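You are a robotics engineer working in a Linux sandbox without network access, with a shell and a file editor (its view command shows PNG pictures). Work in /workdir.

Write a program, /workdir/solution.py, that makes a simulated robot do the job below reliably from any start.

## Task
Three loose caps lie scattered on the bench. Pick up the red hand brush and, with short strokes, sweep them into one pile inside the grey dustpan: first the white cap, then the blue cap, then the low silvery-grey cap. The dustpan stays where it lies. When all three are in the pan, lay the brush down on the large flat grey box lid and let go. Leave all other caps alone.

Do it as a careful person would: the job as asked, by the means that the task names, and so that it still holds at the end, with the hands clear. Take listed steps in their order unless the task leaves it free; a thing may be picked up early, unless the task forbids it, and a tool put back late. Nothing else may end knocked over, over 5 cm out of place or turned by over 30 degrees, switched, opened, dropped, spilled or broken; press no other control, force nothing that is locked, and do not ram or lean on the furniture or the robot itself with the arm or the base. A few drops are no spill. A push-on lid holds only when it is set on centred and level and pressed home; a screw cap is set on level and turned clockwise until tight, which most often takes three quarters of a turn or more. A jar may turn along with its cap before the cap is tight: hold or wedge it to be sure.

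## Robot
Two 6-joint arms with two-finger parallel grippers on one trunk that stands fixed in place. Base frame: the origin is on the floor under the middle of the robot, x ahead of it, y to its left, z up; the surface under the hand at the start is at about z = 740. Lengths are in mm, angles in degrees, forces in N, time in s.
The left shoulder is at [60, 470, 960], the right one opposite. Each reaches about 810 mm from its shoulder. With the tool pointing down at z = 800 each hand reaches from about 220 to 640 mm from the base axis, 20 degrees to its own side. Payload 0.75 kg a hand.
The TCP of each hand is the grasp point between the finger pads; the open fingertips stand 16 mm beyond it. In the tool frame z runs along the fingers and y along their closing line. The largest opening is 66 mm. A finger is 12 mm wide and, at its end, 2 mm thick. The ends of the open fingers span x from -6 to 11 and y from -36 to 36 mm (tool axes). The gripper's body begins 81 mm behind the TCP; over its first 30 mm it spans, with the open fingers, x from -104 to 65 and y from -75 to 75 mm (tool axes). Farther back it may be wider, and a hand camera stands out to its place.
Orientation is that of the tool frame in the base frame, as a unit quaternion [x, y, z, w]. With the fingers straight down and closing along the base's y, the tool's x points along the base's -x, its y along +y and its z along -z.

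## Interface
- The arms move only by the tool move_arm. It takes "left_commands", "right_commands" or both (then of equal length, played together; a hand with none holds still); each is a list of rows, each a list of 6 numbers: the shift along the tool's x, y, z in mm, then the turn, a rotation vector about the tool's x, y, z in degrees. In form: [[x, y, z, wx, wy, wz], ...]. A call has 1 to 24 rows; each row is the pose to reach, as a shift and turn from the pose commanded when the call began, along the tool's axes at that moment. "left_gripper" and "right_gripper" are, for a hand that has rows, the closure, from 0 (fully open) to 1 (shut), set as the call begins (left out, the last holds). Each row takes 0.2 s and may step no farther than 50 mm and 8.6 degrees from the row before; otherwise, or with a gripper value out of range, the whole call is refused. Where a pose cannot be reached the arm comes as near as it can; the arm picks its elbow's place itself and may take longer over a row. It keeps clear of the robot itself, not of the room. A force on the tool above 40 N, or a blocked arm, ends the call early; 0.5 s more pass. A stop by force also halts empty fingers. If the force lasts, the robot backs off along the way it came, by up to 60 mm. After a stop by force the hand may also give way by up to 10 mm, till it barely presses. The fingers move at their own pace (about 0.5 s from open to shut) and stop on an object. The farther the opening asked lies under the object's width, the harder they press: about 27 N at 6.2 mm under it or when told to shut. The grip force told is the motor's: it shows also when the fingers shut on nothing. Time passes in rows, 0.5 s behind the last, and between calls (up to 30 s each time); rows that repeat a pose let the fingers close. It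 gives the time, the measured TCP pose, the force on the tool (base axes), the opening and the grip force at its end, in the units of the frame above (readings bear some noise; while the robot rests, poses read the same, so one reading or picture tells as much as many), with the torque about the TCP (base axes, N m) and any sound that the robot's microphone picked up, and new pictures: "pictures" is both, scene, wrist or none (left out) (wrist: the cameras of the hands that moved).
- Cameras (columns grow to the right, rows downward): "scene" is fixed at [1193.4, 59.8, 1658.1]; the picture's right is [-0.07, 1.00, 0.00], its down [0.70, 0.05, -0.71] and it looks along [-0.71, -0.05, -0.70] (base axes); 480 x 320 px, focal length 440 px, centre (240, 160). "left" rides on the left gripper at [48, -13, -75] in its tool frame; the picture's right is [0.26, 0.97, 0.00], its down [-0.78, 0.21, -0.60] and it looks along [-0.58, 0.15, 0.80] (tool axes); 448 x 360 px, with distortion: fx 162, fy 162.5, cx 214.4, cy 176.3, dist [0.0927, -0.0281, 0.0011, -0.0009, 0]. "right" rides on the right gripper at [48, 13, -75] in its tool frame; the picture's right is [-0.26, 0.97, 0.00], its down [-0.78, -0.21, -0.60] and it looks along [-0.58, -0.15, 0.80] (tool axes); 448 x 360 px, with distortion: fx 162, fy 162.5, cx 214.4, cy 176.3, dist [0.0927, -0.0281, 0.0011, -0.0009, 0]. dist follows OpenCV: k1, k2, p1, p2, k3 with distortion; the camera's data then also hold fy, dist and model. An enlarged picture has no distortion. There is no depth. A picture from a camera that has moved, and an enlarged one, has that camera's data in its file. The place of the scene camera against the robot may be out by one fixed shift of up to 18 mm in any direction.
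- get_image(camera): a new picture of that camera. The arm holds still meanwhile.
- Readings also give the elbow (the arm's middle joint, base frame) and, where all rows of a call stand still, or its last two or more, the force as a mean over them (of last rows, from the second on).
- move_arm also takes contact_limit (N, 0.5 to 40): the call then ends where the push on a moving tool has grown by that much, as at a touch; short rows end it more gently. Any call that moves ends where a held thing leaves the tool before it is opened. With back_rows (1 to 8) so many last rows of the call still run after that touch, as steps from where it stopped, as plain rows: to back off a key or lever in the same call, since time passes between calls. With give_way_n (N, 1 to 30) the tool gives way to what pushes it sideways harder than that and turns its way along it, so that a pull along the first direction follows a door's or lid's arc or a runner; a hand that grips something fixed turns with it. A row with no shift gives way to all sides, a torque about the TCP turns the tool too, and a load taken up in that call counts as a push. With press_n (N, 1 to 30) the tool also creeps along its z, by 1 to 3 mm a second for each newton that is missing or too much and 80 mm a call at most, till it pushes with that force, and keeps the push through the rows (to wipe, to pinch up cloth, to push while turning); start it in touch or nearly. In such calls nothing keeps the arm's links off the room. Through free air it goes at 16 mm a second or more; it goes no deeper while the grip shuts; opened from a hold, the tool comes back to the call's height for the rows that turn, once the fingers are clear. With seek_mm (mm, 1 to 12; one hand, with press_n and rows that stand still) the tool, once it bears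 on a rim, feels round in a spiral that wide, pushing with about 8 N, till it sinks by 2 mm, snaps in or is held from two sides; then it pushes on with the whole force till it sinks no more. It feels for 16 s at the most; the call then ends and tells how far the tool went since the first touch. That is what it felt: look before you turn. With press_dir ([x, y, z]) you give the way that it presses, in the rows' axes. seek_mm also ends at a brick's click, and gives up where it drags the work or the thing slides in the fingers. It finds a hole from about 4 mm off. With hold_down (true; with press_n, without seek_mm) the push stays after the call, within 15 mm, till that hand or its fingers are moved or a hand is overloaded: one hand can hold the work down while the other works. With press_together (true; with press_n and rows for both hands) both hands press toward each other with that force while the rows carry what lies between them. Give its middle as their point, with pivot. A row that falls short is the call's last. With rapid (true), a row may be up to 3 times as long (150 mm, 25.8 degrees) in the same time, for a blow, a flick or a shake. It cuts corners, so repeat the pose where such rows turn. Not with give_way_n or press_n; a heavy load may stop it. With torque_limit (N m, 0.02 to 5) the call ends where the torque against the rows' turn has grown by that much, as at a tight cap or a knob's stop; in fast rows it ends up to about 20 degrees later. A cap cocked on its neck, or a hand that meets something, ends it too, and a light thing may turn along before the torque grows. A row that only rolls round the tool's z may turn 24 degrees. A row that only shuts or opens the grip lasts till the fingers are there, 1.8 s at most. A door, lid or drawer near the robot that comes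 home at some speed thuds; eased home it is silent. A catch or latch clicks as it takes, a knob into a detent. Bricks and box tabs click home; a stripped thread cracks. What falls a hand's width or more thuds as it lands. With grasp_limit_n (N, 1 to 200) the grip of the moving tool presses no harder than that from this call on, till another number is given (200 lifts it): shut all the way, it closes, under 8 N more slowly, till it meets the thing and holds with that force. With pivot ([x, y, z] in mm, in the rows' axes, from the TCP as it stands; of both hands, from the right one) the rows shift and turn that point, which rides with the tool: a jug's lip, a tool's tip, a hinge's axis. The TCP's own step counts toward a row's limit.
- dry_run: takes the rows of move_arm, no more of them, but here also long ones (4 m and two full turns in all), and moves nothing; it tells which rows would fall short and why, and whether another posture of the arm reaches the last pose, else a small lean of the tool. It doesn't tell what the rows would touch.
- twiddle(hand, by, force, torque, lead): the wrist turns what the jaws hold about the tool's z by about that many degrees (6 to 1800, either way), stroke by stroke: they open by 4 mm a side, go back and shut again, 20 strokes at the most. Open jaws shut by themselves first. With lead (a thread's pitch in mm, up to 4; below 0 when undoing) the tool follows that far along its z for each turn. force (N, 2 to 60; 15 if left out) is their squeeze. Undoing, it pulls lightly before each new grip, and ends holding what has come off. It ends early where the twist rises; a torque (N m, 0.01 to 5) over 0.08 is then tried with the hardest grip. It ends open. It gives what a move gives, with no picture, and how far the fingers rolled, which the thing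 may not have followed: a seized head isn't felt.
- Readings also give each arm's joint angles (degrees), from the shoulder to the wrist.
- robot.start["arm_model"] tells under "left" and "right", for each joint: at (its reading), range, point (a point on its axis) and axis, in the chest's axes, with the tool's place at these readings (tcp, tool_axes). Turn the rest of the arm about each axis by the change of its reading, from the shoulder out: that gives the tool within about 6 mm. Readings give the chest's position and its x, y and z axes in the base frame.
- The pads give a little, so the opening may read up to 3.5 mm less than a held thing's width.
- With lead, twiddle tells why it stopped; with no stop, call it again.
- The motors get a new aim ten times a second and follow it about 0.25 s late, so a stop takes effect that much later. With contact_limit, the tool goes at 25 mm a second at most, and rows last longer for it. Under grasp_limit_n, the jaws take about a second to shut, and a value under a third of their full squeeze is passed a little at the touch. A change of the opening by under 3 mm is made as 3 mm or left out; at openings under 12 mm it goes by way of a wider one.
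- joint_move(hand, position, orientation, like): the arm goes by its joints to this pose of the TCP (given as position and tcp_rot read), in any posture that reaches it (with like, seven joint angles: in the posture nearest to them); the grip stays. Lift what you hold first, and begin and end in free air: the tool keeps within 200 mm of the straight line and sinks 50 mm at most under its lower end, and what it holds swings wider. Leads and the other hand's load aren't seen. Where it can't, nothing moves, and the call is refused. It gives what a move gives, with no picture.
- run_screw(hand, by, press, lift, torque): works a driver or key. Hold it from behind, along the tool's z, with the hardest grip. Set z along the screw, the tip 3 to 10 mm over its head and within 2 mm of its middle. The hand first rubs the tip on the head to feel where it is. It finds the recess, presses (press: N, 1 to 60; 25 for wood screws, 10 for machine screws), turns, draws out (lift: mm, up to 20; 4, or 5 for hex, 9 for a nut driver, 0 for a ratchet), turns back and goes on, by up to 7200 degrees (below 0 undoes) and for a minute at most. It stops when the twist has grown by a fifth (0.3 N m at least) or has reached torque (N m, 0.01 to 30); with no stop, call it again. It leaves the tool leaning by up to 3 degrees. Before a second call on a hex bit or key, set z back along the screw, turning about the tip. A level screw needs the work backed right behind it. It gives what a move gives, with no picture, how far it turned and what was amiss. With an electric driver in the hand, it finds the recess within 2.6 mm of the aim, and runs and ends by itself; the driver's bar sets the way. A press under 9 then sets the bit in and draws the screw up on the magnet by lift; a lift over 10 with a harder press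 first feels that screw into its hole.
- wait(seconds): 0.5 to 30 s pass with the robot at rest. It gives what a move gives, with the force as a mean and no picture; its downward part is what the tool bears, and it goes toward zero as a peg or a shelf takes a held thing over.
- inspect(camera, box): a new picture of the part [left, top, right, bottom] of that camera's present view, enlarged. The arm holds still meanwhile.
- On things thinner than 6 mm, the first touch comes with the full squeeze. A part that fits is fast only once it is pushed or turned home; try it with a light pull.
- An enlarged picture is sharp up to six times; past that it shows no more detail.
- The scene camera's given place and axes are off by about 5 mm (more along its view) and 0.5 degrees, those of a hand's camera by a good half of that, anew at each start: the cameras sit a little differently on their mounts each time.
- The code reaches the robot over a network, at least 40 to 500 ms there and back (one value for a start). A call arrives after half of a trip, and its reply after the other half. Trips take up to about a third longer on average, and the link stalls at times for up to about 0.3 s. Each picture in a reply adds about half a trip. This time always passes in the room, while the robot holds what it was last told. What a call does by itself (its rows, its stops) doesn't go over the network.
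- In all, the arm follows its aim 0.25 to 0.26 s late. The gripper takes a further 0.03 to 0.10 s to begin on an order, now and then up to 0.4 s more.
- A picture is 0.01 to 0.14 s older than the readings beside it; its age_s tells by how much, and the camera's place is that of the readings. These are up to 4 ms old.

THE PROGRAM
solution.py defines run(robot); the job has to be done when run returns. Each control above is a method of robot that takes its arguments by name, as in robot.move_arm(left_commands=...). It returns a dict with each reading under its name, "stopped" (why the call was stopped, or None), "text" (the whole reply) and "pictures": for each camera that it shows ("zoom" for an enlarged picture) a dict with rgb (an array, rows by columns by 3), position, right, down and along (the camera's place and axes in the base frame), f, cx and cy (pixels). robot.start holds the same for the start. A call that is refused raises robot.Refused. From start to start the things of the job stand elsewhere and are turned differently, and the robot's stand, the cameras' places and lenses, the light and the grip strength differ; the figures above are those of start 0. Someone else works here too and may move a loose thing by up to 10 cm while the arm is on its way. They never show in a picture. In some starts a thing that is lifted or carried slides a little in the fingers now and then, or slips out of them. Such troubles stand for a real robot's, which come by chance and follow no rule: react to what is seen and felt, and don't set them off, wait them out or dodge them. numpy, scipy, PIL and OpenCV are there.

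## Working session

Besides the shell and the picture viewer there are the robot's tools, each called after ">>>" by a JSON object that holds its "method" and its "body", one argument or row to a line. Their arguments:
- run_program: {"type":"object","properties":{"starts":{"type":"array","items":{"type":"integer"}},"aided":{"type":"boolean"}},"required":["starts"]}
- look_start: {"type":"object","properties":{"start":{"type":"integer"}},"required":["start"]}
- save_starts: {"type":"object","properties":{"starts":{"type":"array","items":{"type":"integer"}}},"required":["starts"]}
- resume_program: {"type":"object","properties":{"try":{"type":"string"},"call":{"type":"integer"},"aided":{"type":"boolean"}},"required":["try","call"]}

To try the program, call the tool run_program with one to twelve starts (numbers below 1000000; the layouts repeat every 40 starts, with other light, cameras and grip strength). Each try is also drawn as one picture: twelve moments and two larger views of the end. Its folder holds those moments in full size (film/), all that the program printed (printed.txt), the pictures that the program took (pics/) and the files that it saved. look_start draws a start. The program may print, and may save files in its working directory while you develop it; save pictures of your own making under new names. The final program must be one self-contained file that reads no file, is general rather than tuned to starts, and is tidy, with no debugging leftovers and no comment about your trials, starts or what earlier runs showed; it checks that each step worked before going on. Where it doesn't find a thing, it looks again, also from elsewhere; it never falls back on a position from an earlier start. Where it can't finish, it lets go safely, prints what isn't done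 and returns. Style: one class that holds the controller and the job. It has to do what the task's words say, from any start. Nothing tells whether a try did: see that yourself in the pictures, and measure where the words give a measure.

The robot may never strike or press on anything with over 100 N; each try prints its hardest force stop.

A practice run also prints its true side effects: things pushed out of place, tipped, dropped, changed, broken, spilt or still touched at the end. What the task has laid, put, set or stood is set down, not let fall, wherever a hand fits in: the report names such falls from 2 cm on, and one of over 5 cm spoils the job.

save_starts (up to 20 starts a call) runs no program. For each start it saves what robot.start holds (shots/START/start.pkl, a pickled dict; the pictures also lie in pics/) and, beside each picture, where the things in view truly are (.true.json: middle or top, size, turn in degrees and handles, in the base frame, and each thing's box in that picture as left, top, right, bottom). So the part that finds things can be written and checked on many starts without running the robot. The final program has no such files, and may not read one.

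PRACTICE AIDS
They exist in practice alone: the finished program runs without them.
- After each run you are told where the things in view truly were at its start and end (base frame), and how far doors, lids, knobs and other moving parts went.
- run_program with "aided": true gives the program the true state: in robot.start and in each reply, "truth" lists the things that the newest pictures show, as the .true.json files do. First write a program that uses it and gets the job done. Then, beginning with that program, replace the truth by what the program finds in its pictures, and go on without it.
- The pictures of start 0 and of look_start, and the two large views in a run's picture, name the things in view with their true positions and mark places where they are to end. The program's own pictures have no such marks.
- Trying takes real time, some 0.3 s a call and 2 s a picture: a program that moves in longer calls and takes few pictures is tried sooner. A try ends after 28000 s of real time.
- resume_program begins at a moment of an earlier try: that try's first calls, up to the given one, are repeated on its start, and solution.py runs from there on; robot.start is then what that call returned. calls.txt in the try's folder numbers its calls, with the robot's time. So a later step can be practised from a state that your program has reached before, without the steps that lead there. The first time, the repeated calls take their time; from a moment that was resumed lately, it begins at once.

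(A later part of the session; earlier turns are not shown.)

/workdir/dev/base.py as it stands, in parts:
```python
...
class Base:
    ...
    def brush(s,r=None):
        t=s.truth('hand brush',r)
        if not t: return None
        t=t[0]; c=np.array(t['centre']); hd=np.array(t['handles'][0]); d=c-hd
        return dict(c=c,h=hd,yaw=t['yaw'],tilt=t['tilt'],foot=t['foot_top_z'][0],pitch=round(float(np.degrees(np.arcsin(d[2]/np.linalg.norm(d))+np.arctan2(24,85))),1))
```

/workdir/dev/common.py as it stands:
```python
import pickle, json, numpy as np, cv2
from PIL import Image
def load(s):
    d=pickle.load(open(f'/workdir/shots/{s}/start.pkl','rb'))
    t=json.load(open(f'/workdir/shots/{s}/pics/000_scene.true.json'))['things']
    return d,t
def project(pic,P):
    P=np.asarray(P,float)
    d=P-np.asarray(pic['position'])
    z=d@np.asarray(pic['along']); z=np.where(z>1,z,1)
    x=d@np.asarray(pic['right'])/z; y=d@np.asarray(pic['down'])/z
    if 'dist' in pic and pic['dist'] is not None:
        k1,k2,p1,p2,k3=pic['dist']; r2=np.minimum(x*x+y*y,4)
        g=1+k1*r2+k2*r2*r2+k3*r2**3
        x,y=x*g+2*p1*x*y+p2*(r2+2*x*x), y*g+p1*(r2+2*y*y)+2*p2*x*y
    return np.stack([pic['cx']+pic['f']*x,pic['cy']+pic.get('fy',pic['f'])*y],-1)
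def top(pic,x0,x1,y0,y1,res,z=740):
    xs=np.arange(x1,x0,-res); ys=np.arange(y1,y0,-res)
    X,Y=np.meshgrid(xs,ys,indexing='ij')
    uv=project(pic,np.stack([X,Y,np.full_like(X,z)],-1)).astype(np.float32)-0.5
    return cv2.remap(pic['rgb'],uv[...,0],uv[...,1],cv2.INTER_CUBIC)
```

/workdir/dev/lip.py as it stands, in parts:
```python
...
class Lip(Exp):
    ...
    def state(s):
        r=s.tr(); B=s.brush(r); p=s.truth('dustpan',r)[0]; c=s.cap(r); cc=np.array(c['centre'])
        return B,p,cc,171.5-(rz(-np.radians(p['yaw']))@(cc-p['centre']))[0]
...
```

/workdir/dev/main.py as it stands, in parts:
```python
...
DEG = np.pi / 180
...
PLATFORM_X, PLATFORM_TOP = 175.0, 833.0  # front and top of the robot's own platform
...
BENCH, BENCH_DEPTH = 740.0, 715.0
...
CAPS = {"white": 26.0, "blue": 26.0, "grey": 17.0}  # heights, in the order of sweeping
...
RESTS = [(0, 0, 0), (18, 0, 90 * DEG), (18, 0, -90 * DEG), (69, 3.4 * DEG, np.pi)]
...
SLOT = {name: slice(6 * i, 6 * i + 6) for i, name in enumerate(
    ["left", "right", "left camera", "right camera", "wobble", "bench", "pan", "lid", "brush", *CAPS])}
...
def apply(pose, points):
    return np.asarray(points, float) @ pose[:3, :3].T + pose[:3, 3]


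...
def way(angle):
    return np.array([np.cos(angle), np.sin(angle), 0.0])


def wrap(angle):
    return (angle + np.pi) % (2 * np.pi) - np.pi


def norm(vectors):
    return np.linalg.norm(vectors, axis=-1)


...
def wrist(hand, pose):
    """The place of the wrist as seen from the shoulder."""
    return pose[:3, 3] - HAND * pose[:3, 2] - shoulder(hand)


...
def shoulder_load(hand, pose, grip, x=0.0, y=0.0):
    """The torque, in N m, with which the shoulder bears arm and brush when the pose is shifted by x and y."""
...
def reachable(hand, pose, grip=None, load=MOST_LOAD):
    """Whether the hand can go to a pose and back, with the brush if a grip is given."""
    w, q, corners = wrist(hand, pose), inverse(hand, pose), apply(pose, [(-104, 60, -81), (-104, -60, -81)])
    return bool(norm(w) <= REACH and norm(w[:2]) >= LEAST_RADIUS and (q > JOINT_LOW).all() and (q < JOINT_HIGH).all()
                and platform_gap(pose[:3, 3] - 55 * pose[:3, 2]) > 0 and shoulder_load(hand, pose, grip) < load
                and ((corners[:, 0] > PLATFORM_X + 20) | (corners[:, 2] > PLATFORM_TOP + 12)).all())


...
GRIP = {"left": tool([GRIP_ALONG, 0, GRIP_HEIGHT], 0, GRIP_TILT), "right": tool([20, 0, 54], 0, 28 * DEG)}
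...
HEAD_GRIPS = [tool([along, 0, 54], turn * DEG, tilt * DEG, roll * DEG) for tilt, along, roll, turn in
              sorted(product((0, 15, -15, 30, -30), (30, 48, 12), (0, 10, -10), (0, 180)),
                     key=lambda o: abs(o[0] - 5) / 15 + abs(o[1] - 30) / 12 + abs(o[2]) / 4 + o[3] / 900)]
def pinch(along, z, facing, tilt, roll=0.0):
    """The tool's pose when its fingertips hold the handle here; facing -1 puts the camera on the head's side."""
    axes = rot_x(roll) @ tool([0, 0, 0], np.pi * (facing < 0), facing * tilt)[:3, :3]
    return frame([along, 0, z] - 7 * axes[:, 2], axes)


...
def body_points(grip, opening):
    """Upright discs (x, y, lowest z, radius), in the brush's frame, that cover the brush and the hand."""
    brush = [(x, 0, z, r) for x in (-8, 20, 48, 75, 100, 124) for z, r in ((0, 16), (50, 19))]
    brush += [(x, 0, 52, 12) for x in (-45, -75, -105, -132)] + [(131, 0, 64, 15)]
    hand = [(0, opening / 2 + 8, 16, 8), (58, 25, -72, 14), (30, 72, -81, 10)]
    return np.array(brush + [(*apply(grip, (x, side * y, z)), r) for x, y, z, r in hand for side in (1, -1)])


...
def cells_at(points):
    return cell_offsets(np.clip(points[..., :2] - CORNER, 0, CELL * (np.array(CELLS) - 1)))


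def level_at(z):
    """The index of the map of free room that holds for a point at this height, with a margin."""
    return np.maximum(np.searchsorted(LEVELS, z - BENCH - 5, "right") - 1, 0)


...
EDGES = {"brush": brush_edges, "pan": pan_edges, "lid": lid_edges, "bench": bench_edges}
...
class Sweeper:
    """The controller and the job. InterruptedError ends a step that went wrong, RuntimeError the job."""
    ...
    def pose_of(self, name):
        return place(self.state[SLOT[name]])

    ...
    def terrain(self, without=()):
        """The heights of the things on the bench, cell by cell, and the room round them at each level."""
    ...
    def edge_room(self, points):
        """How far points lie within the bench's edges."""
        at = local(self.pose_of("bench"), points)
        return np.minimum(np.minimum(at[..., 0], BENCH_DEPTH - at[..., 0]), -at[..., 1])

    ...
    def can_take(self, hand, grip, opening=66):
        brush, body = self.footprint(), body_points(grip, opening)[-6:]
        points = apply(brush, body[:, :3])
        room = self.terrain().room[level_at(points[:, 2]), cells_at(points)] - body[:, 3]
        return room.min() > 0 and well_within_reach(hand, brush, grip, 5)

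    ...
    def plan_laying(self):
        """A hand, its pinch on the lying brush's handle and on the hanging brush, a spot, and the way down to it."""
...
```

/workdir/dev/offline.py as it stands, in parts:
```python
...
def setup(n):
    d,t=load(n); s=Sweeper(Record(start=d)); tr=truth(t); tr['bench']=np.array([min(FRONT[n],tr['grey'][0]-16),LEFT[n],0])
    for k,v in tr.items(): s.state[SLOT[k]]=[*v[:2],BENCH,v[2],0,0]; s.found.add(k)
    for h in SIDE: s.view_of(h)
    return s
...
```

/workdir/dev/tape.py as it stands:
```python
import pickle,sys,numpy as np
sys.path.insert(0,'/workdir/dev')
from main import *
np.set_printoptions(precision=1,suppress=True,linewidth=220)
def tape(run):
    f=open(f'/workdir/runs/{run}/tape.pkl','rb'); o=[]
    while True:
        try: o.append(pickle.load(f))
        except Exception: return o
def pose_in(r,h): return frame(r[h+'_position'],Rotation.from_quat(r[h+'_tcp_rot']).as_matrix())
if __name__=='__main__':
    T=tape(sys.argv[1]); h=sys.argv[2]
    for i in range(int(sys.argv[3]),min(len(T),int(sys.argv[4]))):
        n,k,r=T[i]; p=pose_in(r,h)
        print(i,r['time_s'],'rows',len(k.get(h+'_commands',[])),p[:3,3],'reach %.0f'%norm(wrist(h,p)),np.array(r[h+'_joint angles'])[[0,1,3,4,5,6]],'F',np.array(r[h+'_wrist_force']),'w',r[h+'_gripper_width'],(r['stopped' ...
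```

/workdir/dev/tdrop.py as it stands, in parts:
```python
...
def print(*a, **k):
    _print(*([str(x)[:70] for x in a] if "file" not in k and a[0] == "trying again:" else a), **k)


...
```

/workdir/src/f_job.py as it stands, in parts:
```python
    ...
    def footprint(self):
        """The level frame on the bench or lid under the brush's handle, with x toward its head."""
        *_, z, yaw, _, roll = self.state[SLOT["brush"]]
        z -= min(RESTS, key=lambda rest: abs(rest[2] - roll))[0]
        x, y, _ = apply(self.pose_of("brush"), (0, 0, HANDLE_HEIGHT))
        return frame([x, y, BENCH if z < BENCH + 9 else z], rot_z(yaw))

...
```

View /workdir/runs/091_start1019/film.png

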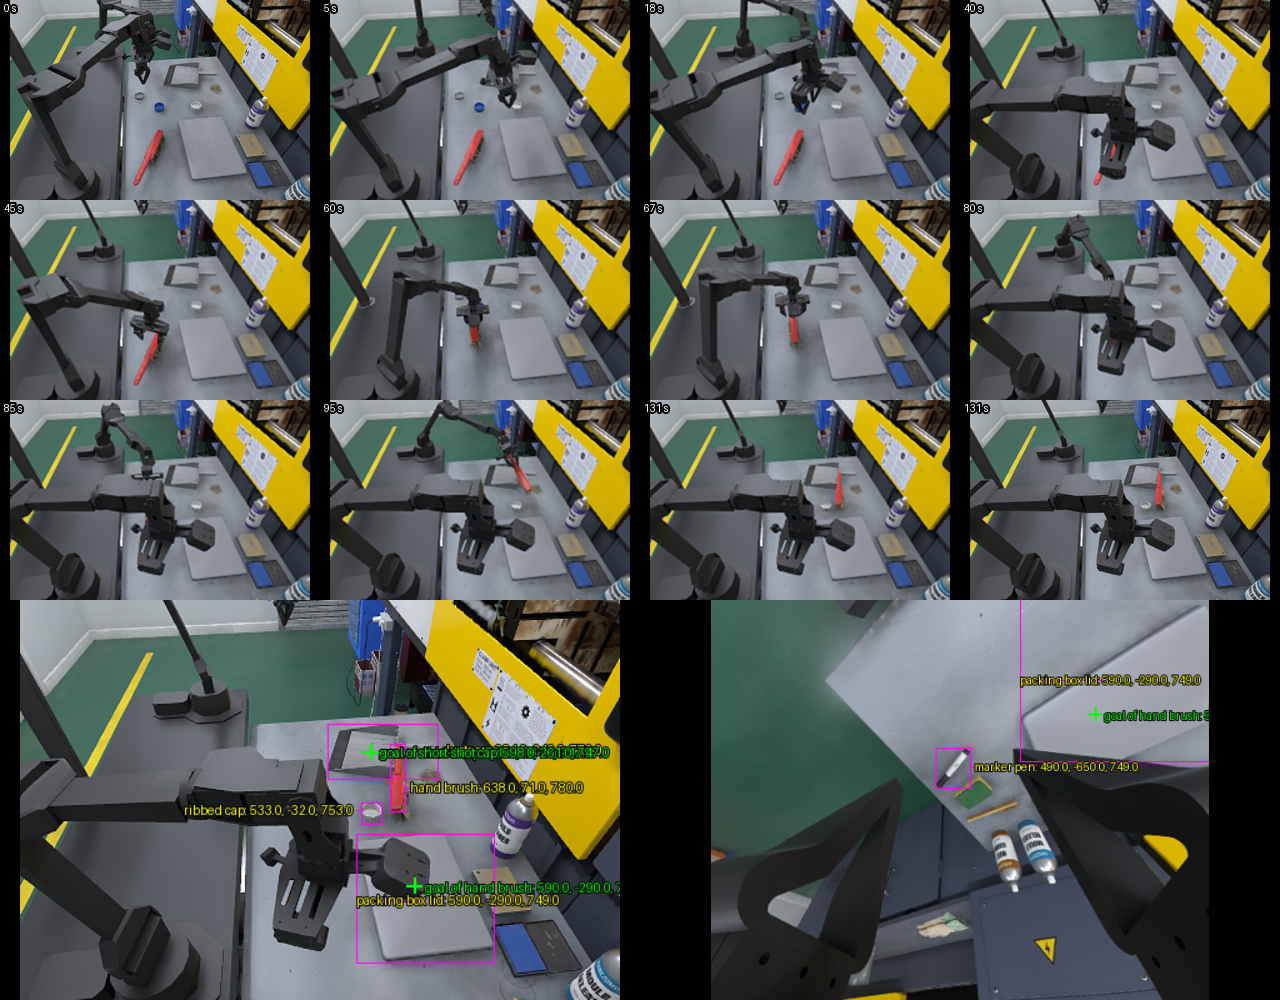

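```bash
cd /workdir && cat runs/091_start1019/calls.txt | tr '\n' ';'; ls runs/091_start1019/pics | tr '\n' ' '; cat dev/rp.py
```

```text
1 3.6 s move_arm;2 5.1 s move_arm;3 8.0 s move_arm;4 11.7 s move_arm;5 13.6 s move_arm;6 18.3 s move_arm;7 20.4 s move_arm;8 40.1 s move_arm;9 41.9 s move_arm;10 45.1 s move_arm;11 46.9 s move_arm;12 48.3 s move_arm;13 50.1 s move_arm;14 55.1 s move_arm;15 56.9 s move_arm;16 58.0 s move_arm;17 59.2 s move_arm;18 60.5 s move_arm;19 61.7 s move_arm;20 62.5 s move_arm;21 63.7 s move_arm;22 65.1 s move_arm;23 66.7 s move_arm;24 70.2 s move_arm;25 74.2 s move_arm;26 76.2 s move_arm;27 78.0 s move_arm;28 79.6 s move_arm;29 82.5 s move_arm;30 83.7 s move_arm;31 84.7 s move_arm;32 88.6 s move_arm;33 95.4 s move_arm;34 97.9 s move_arm;35 101.9 s move_arm;36 104.2 s move_arm;37 131.4 s move_arm;000_left.json 000_left.png 000_right.json 000_right.png 000_scene.json 000_scene.png 001_left.json 001_left.png 001_right.json 001_right.png 002_left.json 002_left.png 002_right.json 002_right.png 004_left.json 004_left.png 004_right.json 004_right.png 005_left.json 005_left.png 005_right.json 005_right.png 007_left.json 007_left.png 007_right.json 007_right.png 008_left.json 008_left.png 008_right.json 008_right.png 010_left.json 010_left.png 010_right.json 010_right.png 013_right.json 013_right.png 027_right.json 027_right.png 029_right.json 029_right.png 033_left.json 033_left.png 041_left.json 041_left.png 043_left.json 043_left.png 044_left.json 044_left.png 047_left.json 047_left.png 049_left.json 049_left.png import sys; sys.path.insert(0,'/workdir/dev')
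from tape import *
def at(T,i):
    s=Sweeper(Record(start=T[0][2])); r=T[i][2]; s.reply=r; s.holder=r['holder']; s.grip=GRIP.get(s.holder)
    nxt=T[min(i+1,len(T)-1)][2]; s.state=nxt['state'].copy(); s.found=set(EDGES)|set(CAPS)
    return s
if __name__=='__main__':
    T=tape(sys.argv[1])
    for i in map(int,sys.argv[2:]):
        if not T[i][2].get('pictures'): print(i,'none'); continue
        s=at(T,i); v=s.view_of('left'); s.note_seat(v)
        print(i,'seat',np.array(s.seats[-1])/[DEG,1] if s.seats else None,[(r.spot.round(),round(float(r.score),2),round(float(r.light),2)) for r in s.rings(v,np.array([450,100]),np.array([790,440]))])
```

```bash
cd /workdir/dev && cat > t1019.py <<'E'
from offline import *
s=setup(19); s.state[SLOT['brush']]=[638,71,BENCH,-107*DEG,0,0]; s.state[SLOT['white']][:2]=[533,-32]
land=s.terrain(); brush=s.footprint()
for along in (-128,-112,-80,-60,-42):
  for lean in (25,40,-25,-40,-50,50):
    o=[]
    for facing in (1,-1):
      for tilt in (0,20,35,-20):
        g=pinch(along,60+abs(lean)/7,facing,tilt*DEG,lean*DEG); body=body_points(g,34)[-6:]; p=apply(brush,body[:,:3])
        room=(land.room[level_at(p[:,2]),cells_at(p)]-body[:,3]); P=brush@g
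        if norm(wrist('left',P))<600: o.append(f"f{facing} t{tilt} room{room.min():.0f}@{room.argmin()} r{norm(wrist('left',P)):.0f} L{shoulder_load('left',P,g):.1f}/{shoulder_load('left',P,None):.1f} {reachable('left',P,None)}")
    if o: print(along,lean,' | '.join(o[:8:2]))
E
OMP_NUM_THREADS=1 python3 t1019.py; cat tdrop.py; cat tape.py | head -20; grep -l "left the hand" ../runs/0[6-9]*/printed.txt | tr '\n' ' '
```

```text
-128 25 f1 t0 room-4@1 r589 L12.3/10.4 True | f1 t35 room-4@1 r599 L12.3/10.4 False | f-1 t20 room-6@0 r588 L12.2/10.3 True
-128 40 f1 t0 room-9@1 r543 L11.7/9.8 True | f1 t35 room-9@1 r562 L11.8/10.0 True | f-1 t0 room-9@0 r543 L11.7/9.7 True | f-1 t35 room-9@0 r562 L11.9/10.1 True
-128 50 f1 t0 room-7@1 r518 L11.5/9.5 False | f1 t35 room-9@1 r543 L11.6/9.7 False | f-1 t0 room-7@0 r518 L11.4/9.5 False | f-1 t35 room-9@0 r543 L11.7/9.9 True
-112 25 f1 t0 room-4@1 r591 L12.4/10.4 True | f1 t35 room-4@1 r598 L12.3/10.4 False | f-1 t20 room-6@0 r588 L12.3/10.4 True
-112 40 f1 t0 room-9@1 r546 L11.8/9.8 True | f1 t35 room-9@1 r561 L11.8/10.0 True | f-1 t0 room-9@0 r546 L11.7/9.8 True | f-1 t35 room-9@0 r561 L11.9/10.1 True
-112 50 f1 t0 room-7@1 r521 L11.5/9.6 False | f1 t35 room-9@1 r542 L11.6/9.7 False | f-1 t0 room-7@0 r521 L11.5/9.5 False | f-1 t35 room-9@0 r542 L11.7/9.9 True
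-80 25 f1 t0 room-4@1 r598 L12.5/10.5 False | f1 t35 room-4@1 r598 L12.4/10.5 False | f-1 t20 room-6@0 r591 L12.3/10.4 True
-80 40 f1 t0 room-9@1 r553 L11.9/9.9 True | f1 t35 room-9@1 r561 L11.9/10.0 True | f-1 t0 room-9@0 r553 L11.9/9.9 True | f-1 t35 room-9@0 r561 L12.0/10.1 True
-80 50 f1 t0 room-7@1 r528 L11.7/9.7 True | f1 t35 room-7@1 r542 L11.6/9.8 False | f-1 t0 room-7@0 r528 L11.6/9.6 True | f-1 t35 room-7@0 r542 L11.8/9.9 True
-60 25 f1 t20 room-7@1 r593 L12.4/10.5 True | f-1 t20 room-7@0 r593 L12.4/10.5 True
-60 40 f1 t0 room-9@1 r558 L12.0/10.0 True | f1 t35 room-9@1 r562 L11.9/10.0 True | f-1 t0 room-9@0 r558 L12.0/10.0 True | f-1 t35 room-9@0 r562 L12.0/10.1 True
-60 50 f1 t0 room-6@1 r534 L11.7/9.8 True | f1 t35 room-7@1 r543 L11.7/9.8 False | f-1 t0 room-6@0 r534 L11.7/9.7 True | f-1 t35 room-7@0 r543 L11.8/9.9 True
-42 25 f1 t20 room-4@1 r596 L12.5/10.5 False
-42 40 f1 t0 room-6@1 r563 L12.1/10.1 True | f1 t35 room-0@1 r564 L12.0/10.1 True | f-1 t0 room-6@0 r563 L12.0/10.0 True | f-1 t35 room-0@0 r564 L12.1/10.1 True
-42 50 f1 t0 room-6@1 r539 L11.8/9.8 True | f1 t35 room-2@1 r544 L11.8/9.8 False | f-1 t0 room-6@0 r539 L11.8/9.8 True | f-1 t35 room-2@0 r544 L11.9/9.9 True


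# ---- debugging footer
import pickle, time, traceback
np.set_printoptions(precision=1, suppress=True, linewidth=220)
LOG = open("log.txt", "w")


def log(*a):
    print(*a, file=LOG, flush=True)


class Tape:
    def __init__(s, robot):
        s.robot, s.start, s.Refused, s.n, s.pics = robot, robot.start, robot.Refused, 0, 0
        s.file = open("tape.pkl", "wb"); pickle.dump(("start", {}, dict(robot.start)), s.file)
        s.truth = []
        s.note(robot.start)

    def note(s, r):
        if r.get("truth"): s.truth = r["truth"]

    def __getattr__(s, name):
        def call(**k):
            r = getattr(s.robot, name)(**k); s.n += 1
            pickle.dump((name, k, dict(r, state=s.me.state.copy(), holder=s.me.holder)), s.file); s.file.flush(); s.note(r)
            if r.get("stopped"): log("   STOPPED", s.n, r["stopped"][:50])
            return r
        return call


def true_of(truth, name, near):
    kinds = {"white": "ribbed cap", "blue": "ribbed cap", "grey": "short-shot cap", "pan": "dustpan", "lid": "packing box lid", "brush": "hand brush"}
    c = [t for t in truth if t["name"] == kinds.get(name)]
    if not c: return None
    t = min(c, key=lambda t: norm(np.array(t.get("centre", t.get("top")))[:2] - near[:2]))
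    p, a = np.array(t.get("centre", t.get("top")), float), t.get("yaw", 0) * DEG
    if name == "pan": p, a = p + 171.5 * way(a), a + np.pi
    return p, a


def err(self, name):
    v = self.state[SLOT[name]]; t = true_of(self.robot.truth, name, v)
    o = f"{name}{v[:2].round().astype(int)}"
    if name not in CAPS: o += f"/{wrap(v[3]) / DEG:.0f}"
    if name == "brush": o += f"/r{v[5] / DEG:.0f}/z{v[2] - BENCH:.0f}"
    if t is not None:
        o += f" e{(v[:2] - t[0][:2]).round().astype(int)}"
        if name not in CAPS: o += f"/{wrap((v[3] - t[1]) * (2 if name == 'lid' else 1)) / DEG / (2 if name == 'lid' else 1):.1f}"
    return o


def traced(name, after=None):
    inner = getattr(Sweeper, name)

    def outer(self, *a, **k):
        try:
            r = inner(self, *a, **k)
        except Exception as e:
            log(f"[{self.robot.n} {self.reply['time_s']:.0f}s] {name} raised {str(e)[:40]}"); raise
        log(f"[{self.robot.n} {self.reply['time_s']:.0f}s] {name}", after(self, r, *a, **k) if after else "")
        return r
    setattr(Sweeper, name, outer)


def stroke_text(self, st, name):
    at = local(self.pose_of("pan"), self.spot_of(name))[:2]
    if st is None: return f"{name} at {at} stays"
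    return (f"{name} at {at} dir {wrap(st.direction) / DEG:.0f} turn {wrap(st.direction - self.state[SLOT['pan']][3]) / DEG:.0f} L {st.length} hold {(st.hold / [1, 1, DEG, DEG]).round()}"
            f" {'MOUNT gap %.0f' % st.gap if st.mounts else ''} price {st.price:.1f}")


def seat_text(self):
    return f"{self.seat()[0] / DEG:.0f}/{self.seat()[1]:.0f}" if self.seats else ""


def cap_text(self, r, name):
    e = getattr(self, "expected", {}).pop(name, None); o = ""
    if e is not None:
        d = rot_z(-e[1]) @ (self.spot_of(name) - e[0]); o = f" OFF along {d[0]:.0f} side {d[1]:.0f}"
    return err(self, name) + " " + err(self, "pan") + f" age {self.pan_age} seat {seat_text(self)} w {self.opening('left'):.1f}" + o


def swept_text(self, r, name, st):
    self.expected = {name: (self.spot_of(name), st.direction)}
    return ""


traced("survey", lambda self, r: "\n   " + "\n   ".join(err(self, n) for n in (*EDGES, *CAPS)) + f"\n   offs {self.state[:12] / DEG}")
traced("take", lambda self, r, hand, *a: f"{hand} w {self.opening(hand):.1f} seat {seat_text(self)}")
traced("settle", lambda self, r: seat_text(self))
traced("put", lambda self, r, pose: err(self, "brush"))
traced("check_brush", lambda self, r, hand: f"{hand} {r} " + err(self, "brush"))
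traced("search_brush", lambda self, r, *a: f"{r} " + err(self, "brush"))
traced("find_brush", lambda self, r: err(self, "brush"))
traced("find_pan", lambda self, r, hand: err(self, "pan"))
traced("find_lid", lambda self, r: err(self, "lid"))
traced("find_cap", cap_text)
traced("next_stroke", stroke_text)
traced("sweep_stroke", swept_text)
traced("look", lambda self, r, hand, *a, **k: f"{hand} {r.seen if r else None}")
traced("track_caps", lambda self, r, *a: r)


_print = print
def print(*a, **k):
    _print(*([str(x)[:70] for x in a] if "file" not in k and a[0] == "trying again:" else a), **k)


def run(robot):
    t = time.time(); s = Sweeper(Tape(robot)); s.robot.me = s
    try:
        s.work()
    except Exception:
        log(traceback.format_exc()); print("CRASH", traceback.format_exc().splitlines()[-3:])
    print(f"calls {s.robot.n} swept {len(s.swept)} laid {s.laid} wall {time.time() - t:.0f}")


def brush_truth(self):
    t = [t for t in self.robot.truth if t["name"] == "hand brush"]
    if not t: return "no truth"
    t = t[0]; h = np.array(t["handles"][0]); pan = self.pose_of("pan")
    return (f"true tilt {t['tilt']} yaw {t['yaw']:.0f} centre z {t['centre'][2] - BENCH:.0f} handle z {h[2] - BENCH:.0f} in pan frame c{local(pan, t['centre'])[:2].round()} h{local(pan, h)[:2].round()}"
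            f" est r{self.state[SLOT['brush']][5] / DEG:.0f} p{self.state[SLOT['brush']][4] / DEG:.0f} handle err {(apply(self.pose_of('brush'), (-84, 0, 63)) - h).round()}")


traced("find_brush", lambda self, r: "@@ " + brush_truth(self))
traced("hang_and_lay", lambda self, r, *a: "@@")
traced("roll_over", lambda self, r, *a: f"@@ {r}")
traced("clasp", lambda self, r, hand, *a, **k: f"@@ {hand} w {self.opening(hand):.1f} " + brush_truth(self))


def work(self):
    self.survey(); rng = np.random.default_rng(int(self.spot_of("pan")[0] * 1000)); good = 0
    for trial in range(6):
        try:
            self.persist(lambda: self.get_brush("left"), lambda: self.holder == "left", 6)
        except RuntimeError as e:
            log("@@ FAILED", e); print("failed:", e); break
        good = trial
        if trial == 5: break
        for _ in range(2000):
            at = apply(self.pose_of("pan"), (rng.uniform(-80, 330), rng.uniform(-200, 200), 0)) * [1, 1, 0] + [0, 0, BENCH]
            brush = frame(at, rot_z(rng.uniform(-np.pi, np.pi))) @ frame([-30, 0, 0])
            pose = self.aloft("left", brush @ self.grip)
            if self.edge_room(apply(brush, [(-60, 0, 0), (30, 0, 0), (130, 0, 0)])).min() > 60 and reachable("left", pose, self.grip): break
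        try:
            self.fly("left", pose)
            log("@@ DROP", self.robot.n, local(self.pose_of("pan"), at)[:2].round())
            self.set_grip("left", 30)
        except InterruptedError: pass
        if self.holder: self.note_fall()
    print("recovered", good, "of", good + (good < 5))
Sweeper.work = work
import pickle,sys,numpy as np
sys.path.insert(0,'/workdir/dev')
from main import *
np.set_printoptions(precision=1,suppress=True,linewidth=220)
def tape(run):
    f=open(f'/workdir/runs/{run}/tape.pkl','rb'); o=[]
    while True:
        try: o.append(pickle.load(f))
        except Exception: return o
def pose_in(r,h): return frame(r[h+'_position'],Rotation.from_quat(r[h+'_tcp_rot']).as_matrix())
if __name__=='__main__':
    T=tape(sys.argv[1]); h=sys.argv[2]
    for i in range(int(sys.argv[3]),min(len(T),int(sys.argv[4]))):
        n,k,r=T[i]; p=pose_in(r,h)
        print(i,r['time_s'],'rows',len(k.get(h+'_commands',[])),p[:3,3],'reach %.0f'%norm(wrist(h,p)),np.array(r[h+'_joint angles'])[[0,1,3,4,5,6]],'F',np.array(r[h+'_wrist_force']),'w',r[h+'_gripper_width'],(r['stopped'] or '')[:18])
../runs/062_start84/printed.txt ../runs/065_start322/printed.txt ../runs/065_start332/printed.txt ../runs/065_start333/printed.txt ../runs/065_start334/printed.txt ../runs/066_start402/printed.txt ../runs/066_start404/printed.txt ../runs/066_start407/printed.txt ../runs/066_start408/printed.txt ../runs/075_start419/printed.txt ../runs/076_start506/printed.txt ../runs/076_start509/printed.txt ../runs/077_start515/printed.txt ../runs/077_start522/printed.txt ../runs/077_start523/printed.txt ../runs/078_start525/printed.txt ../runs/078_start529/printed.txt ../runs/078_start531/printed.txt ../runs/082_start592/printed.txt ../runs/084_start672/printed.txt ../runs/084_start717/printed.txt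 ../runs/088_start743/printed.txt ../runs/088_start757/printed.txt ../runs/089_start757/printed.txt ../runs/091_start1016/printed.txt ../runs/091_start1019/printed.txt 
```

```bash
cd /workdir/dev && cat > landings.py <<'E'
from tape import *
import glob,os
rng=np.random.default_rng(0); out=[]
for d in sorted(glob.glob('/workdir/runs/08[0-8]_*')+glob.glob('/workdir/runs/07[6-8]_*')):
    if not os.path.exists(d+'/tape.pkl'): continue
    T=tape(os.path.basename(d)); idx=[i for i in range(1,len(T)) if T[i][2]['holder'] and T[i][2][T[i][2]['holder']+'_gripper_width']>15]
    if len(idx)<30: continue
    w=np.array([T[i][2]['time_s']-T[i-1][2]['time_s'] for i in idx]).clip(0,6)
    for i in rng.choice(idx,12,p=w/w.sum()):
        r=T[i][2]; b=pose_in(r,r['holder'])@np.linalg.inv(GRIP[r['holder']])
        out.append((os.path.basename(d),r['state'],r['holder'],b))
pickle.dump(out,open('landings.pkl','wb')); print(len(out))
E
OMP_NUM_THREADS=1 python3 landings.py; cat > mc.py <<'E'
import sys,pickle,collections,time; sys.path.insert(0,'/workdir/dev')
from main import *
from common import load
np.set_printoptions(precision=0,suppress=True,linewidth=200)
D=load(0)[0]
def cases():
    rng=np.random.default_rng(1)
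    for run,state,hand,b in pickle.load(open('landings.pkl','rb')):
        if len(state)!=72: continue
        s=Sweeper(Record(start=D)); s.state=state.copy(); s.found=set(EDGES)|set(CAPS)
        c=apply(b,(30,0,0))[:2]+rng.normal(0,30,2); yaw=np.arctan2(b[1,0],b[0,0])+rng.normal(0,25*DEG)
        h,p,r=RESTS[rng.choice(4,p=(.35,.22,.22,.21))]
        s.state[SLOT['brush']]=[*(c-30*way(yaw)[:2]),BENCH+h,yaw,p,r]
        yield run,hand,s
def kind(s):
    pose=s.pose_of('brush'); land=s.terrain()
    pts=apply(pose,[(x,0,z) for x in range(-8,130,16) for z in (8,30,58)]+[(x,0,63) for x in range(-135,-10,15)])
    if s.edge_room(apply(pose,(30,0,40)))<0: return 'off'
    if (land.height[cells_at(pts)]>pts[:,2]-BENCH-6).any(): return 'on things'
    if ((pts[:,0]<PLATFORM_X)).any(): return 'under'
    return 'free'
def plain(s):
    roll=s.state[SLOT['brush']][5]; s.free_spot=lambda *a:np.eye(4); land=s.terrain(); s.terrain=lambda *a:land
    try:
        if not roll and (s.can_take('left',GRIP['left']) or any(s.can_take('right',g) for g in HEAD_GRIPS)): return True
        try: return s.plan_laying() is not None
        except RuntimeError: return False
    finally: del s.terrain
if __name__=='__main__':
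    C=collections.Counter(); bad=[]
    for run,hand,s in cases():
        k=kind(s); ok=k in('free','under') and plain(s); C[k,ok]+=1
        if k in('free','under') and not ok: bad.append((run,s.state.copy()))
    print(C); pickle.dump(bad,open('mcbad.pkl','wb'))
    for run,st in bad[:40]: v=st[SLOT['brush']]; print(run[-4:],v[:2],round(wrap(v[3])/DEG),round(v[5]/DEG),end=' | ')
E
time OMP_NUM_THREADS=1 python3 mc.py
```

```text
1056
Counter({('on things', False): 505, ('free', True): 445, ('off', False): 75, ('free', False): 12, ('under', True): 10, ('under', False): 9})
t503 [288. 266.] 27 -90 | t503 [262. 255.] -4 90 | t505 [202. 146.] 87 0 | t508 [740. 177.] -73 -90 | t512 [284. 103.] -46 90 | t514 [251. 281.] 97 -90 | t515 [682. 359.] -102 -90 | t520 [205. 212.] 10 90 | t524 [719. 263.] 26 90 | t526 [736. 206.] 68 0 | t529 [200. 193.] 51 0 | t529 [ 259. -101.] -94 90 | t532 [ 278. -113.] -53 90 | t533 [214. 262.] 43 0 | t552 [690. 373.] -89 -90 | t556 [249. 321.] -86 90 | t556 [230. 368.] -65 90 | t559 [160. 160.] 66 90 | t566 [680. 195.] 57 90 | t566 [706. 276.] 86 0 | t717 [749. 382.] -104 0 | 
real	1m29.656s
user	1m15.863s
sys	0m9.733s
```

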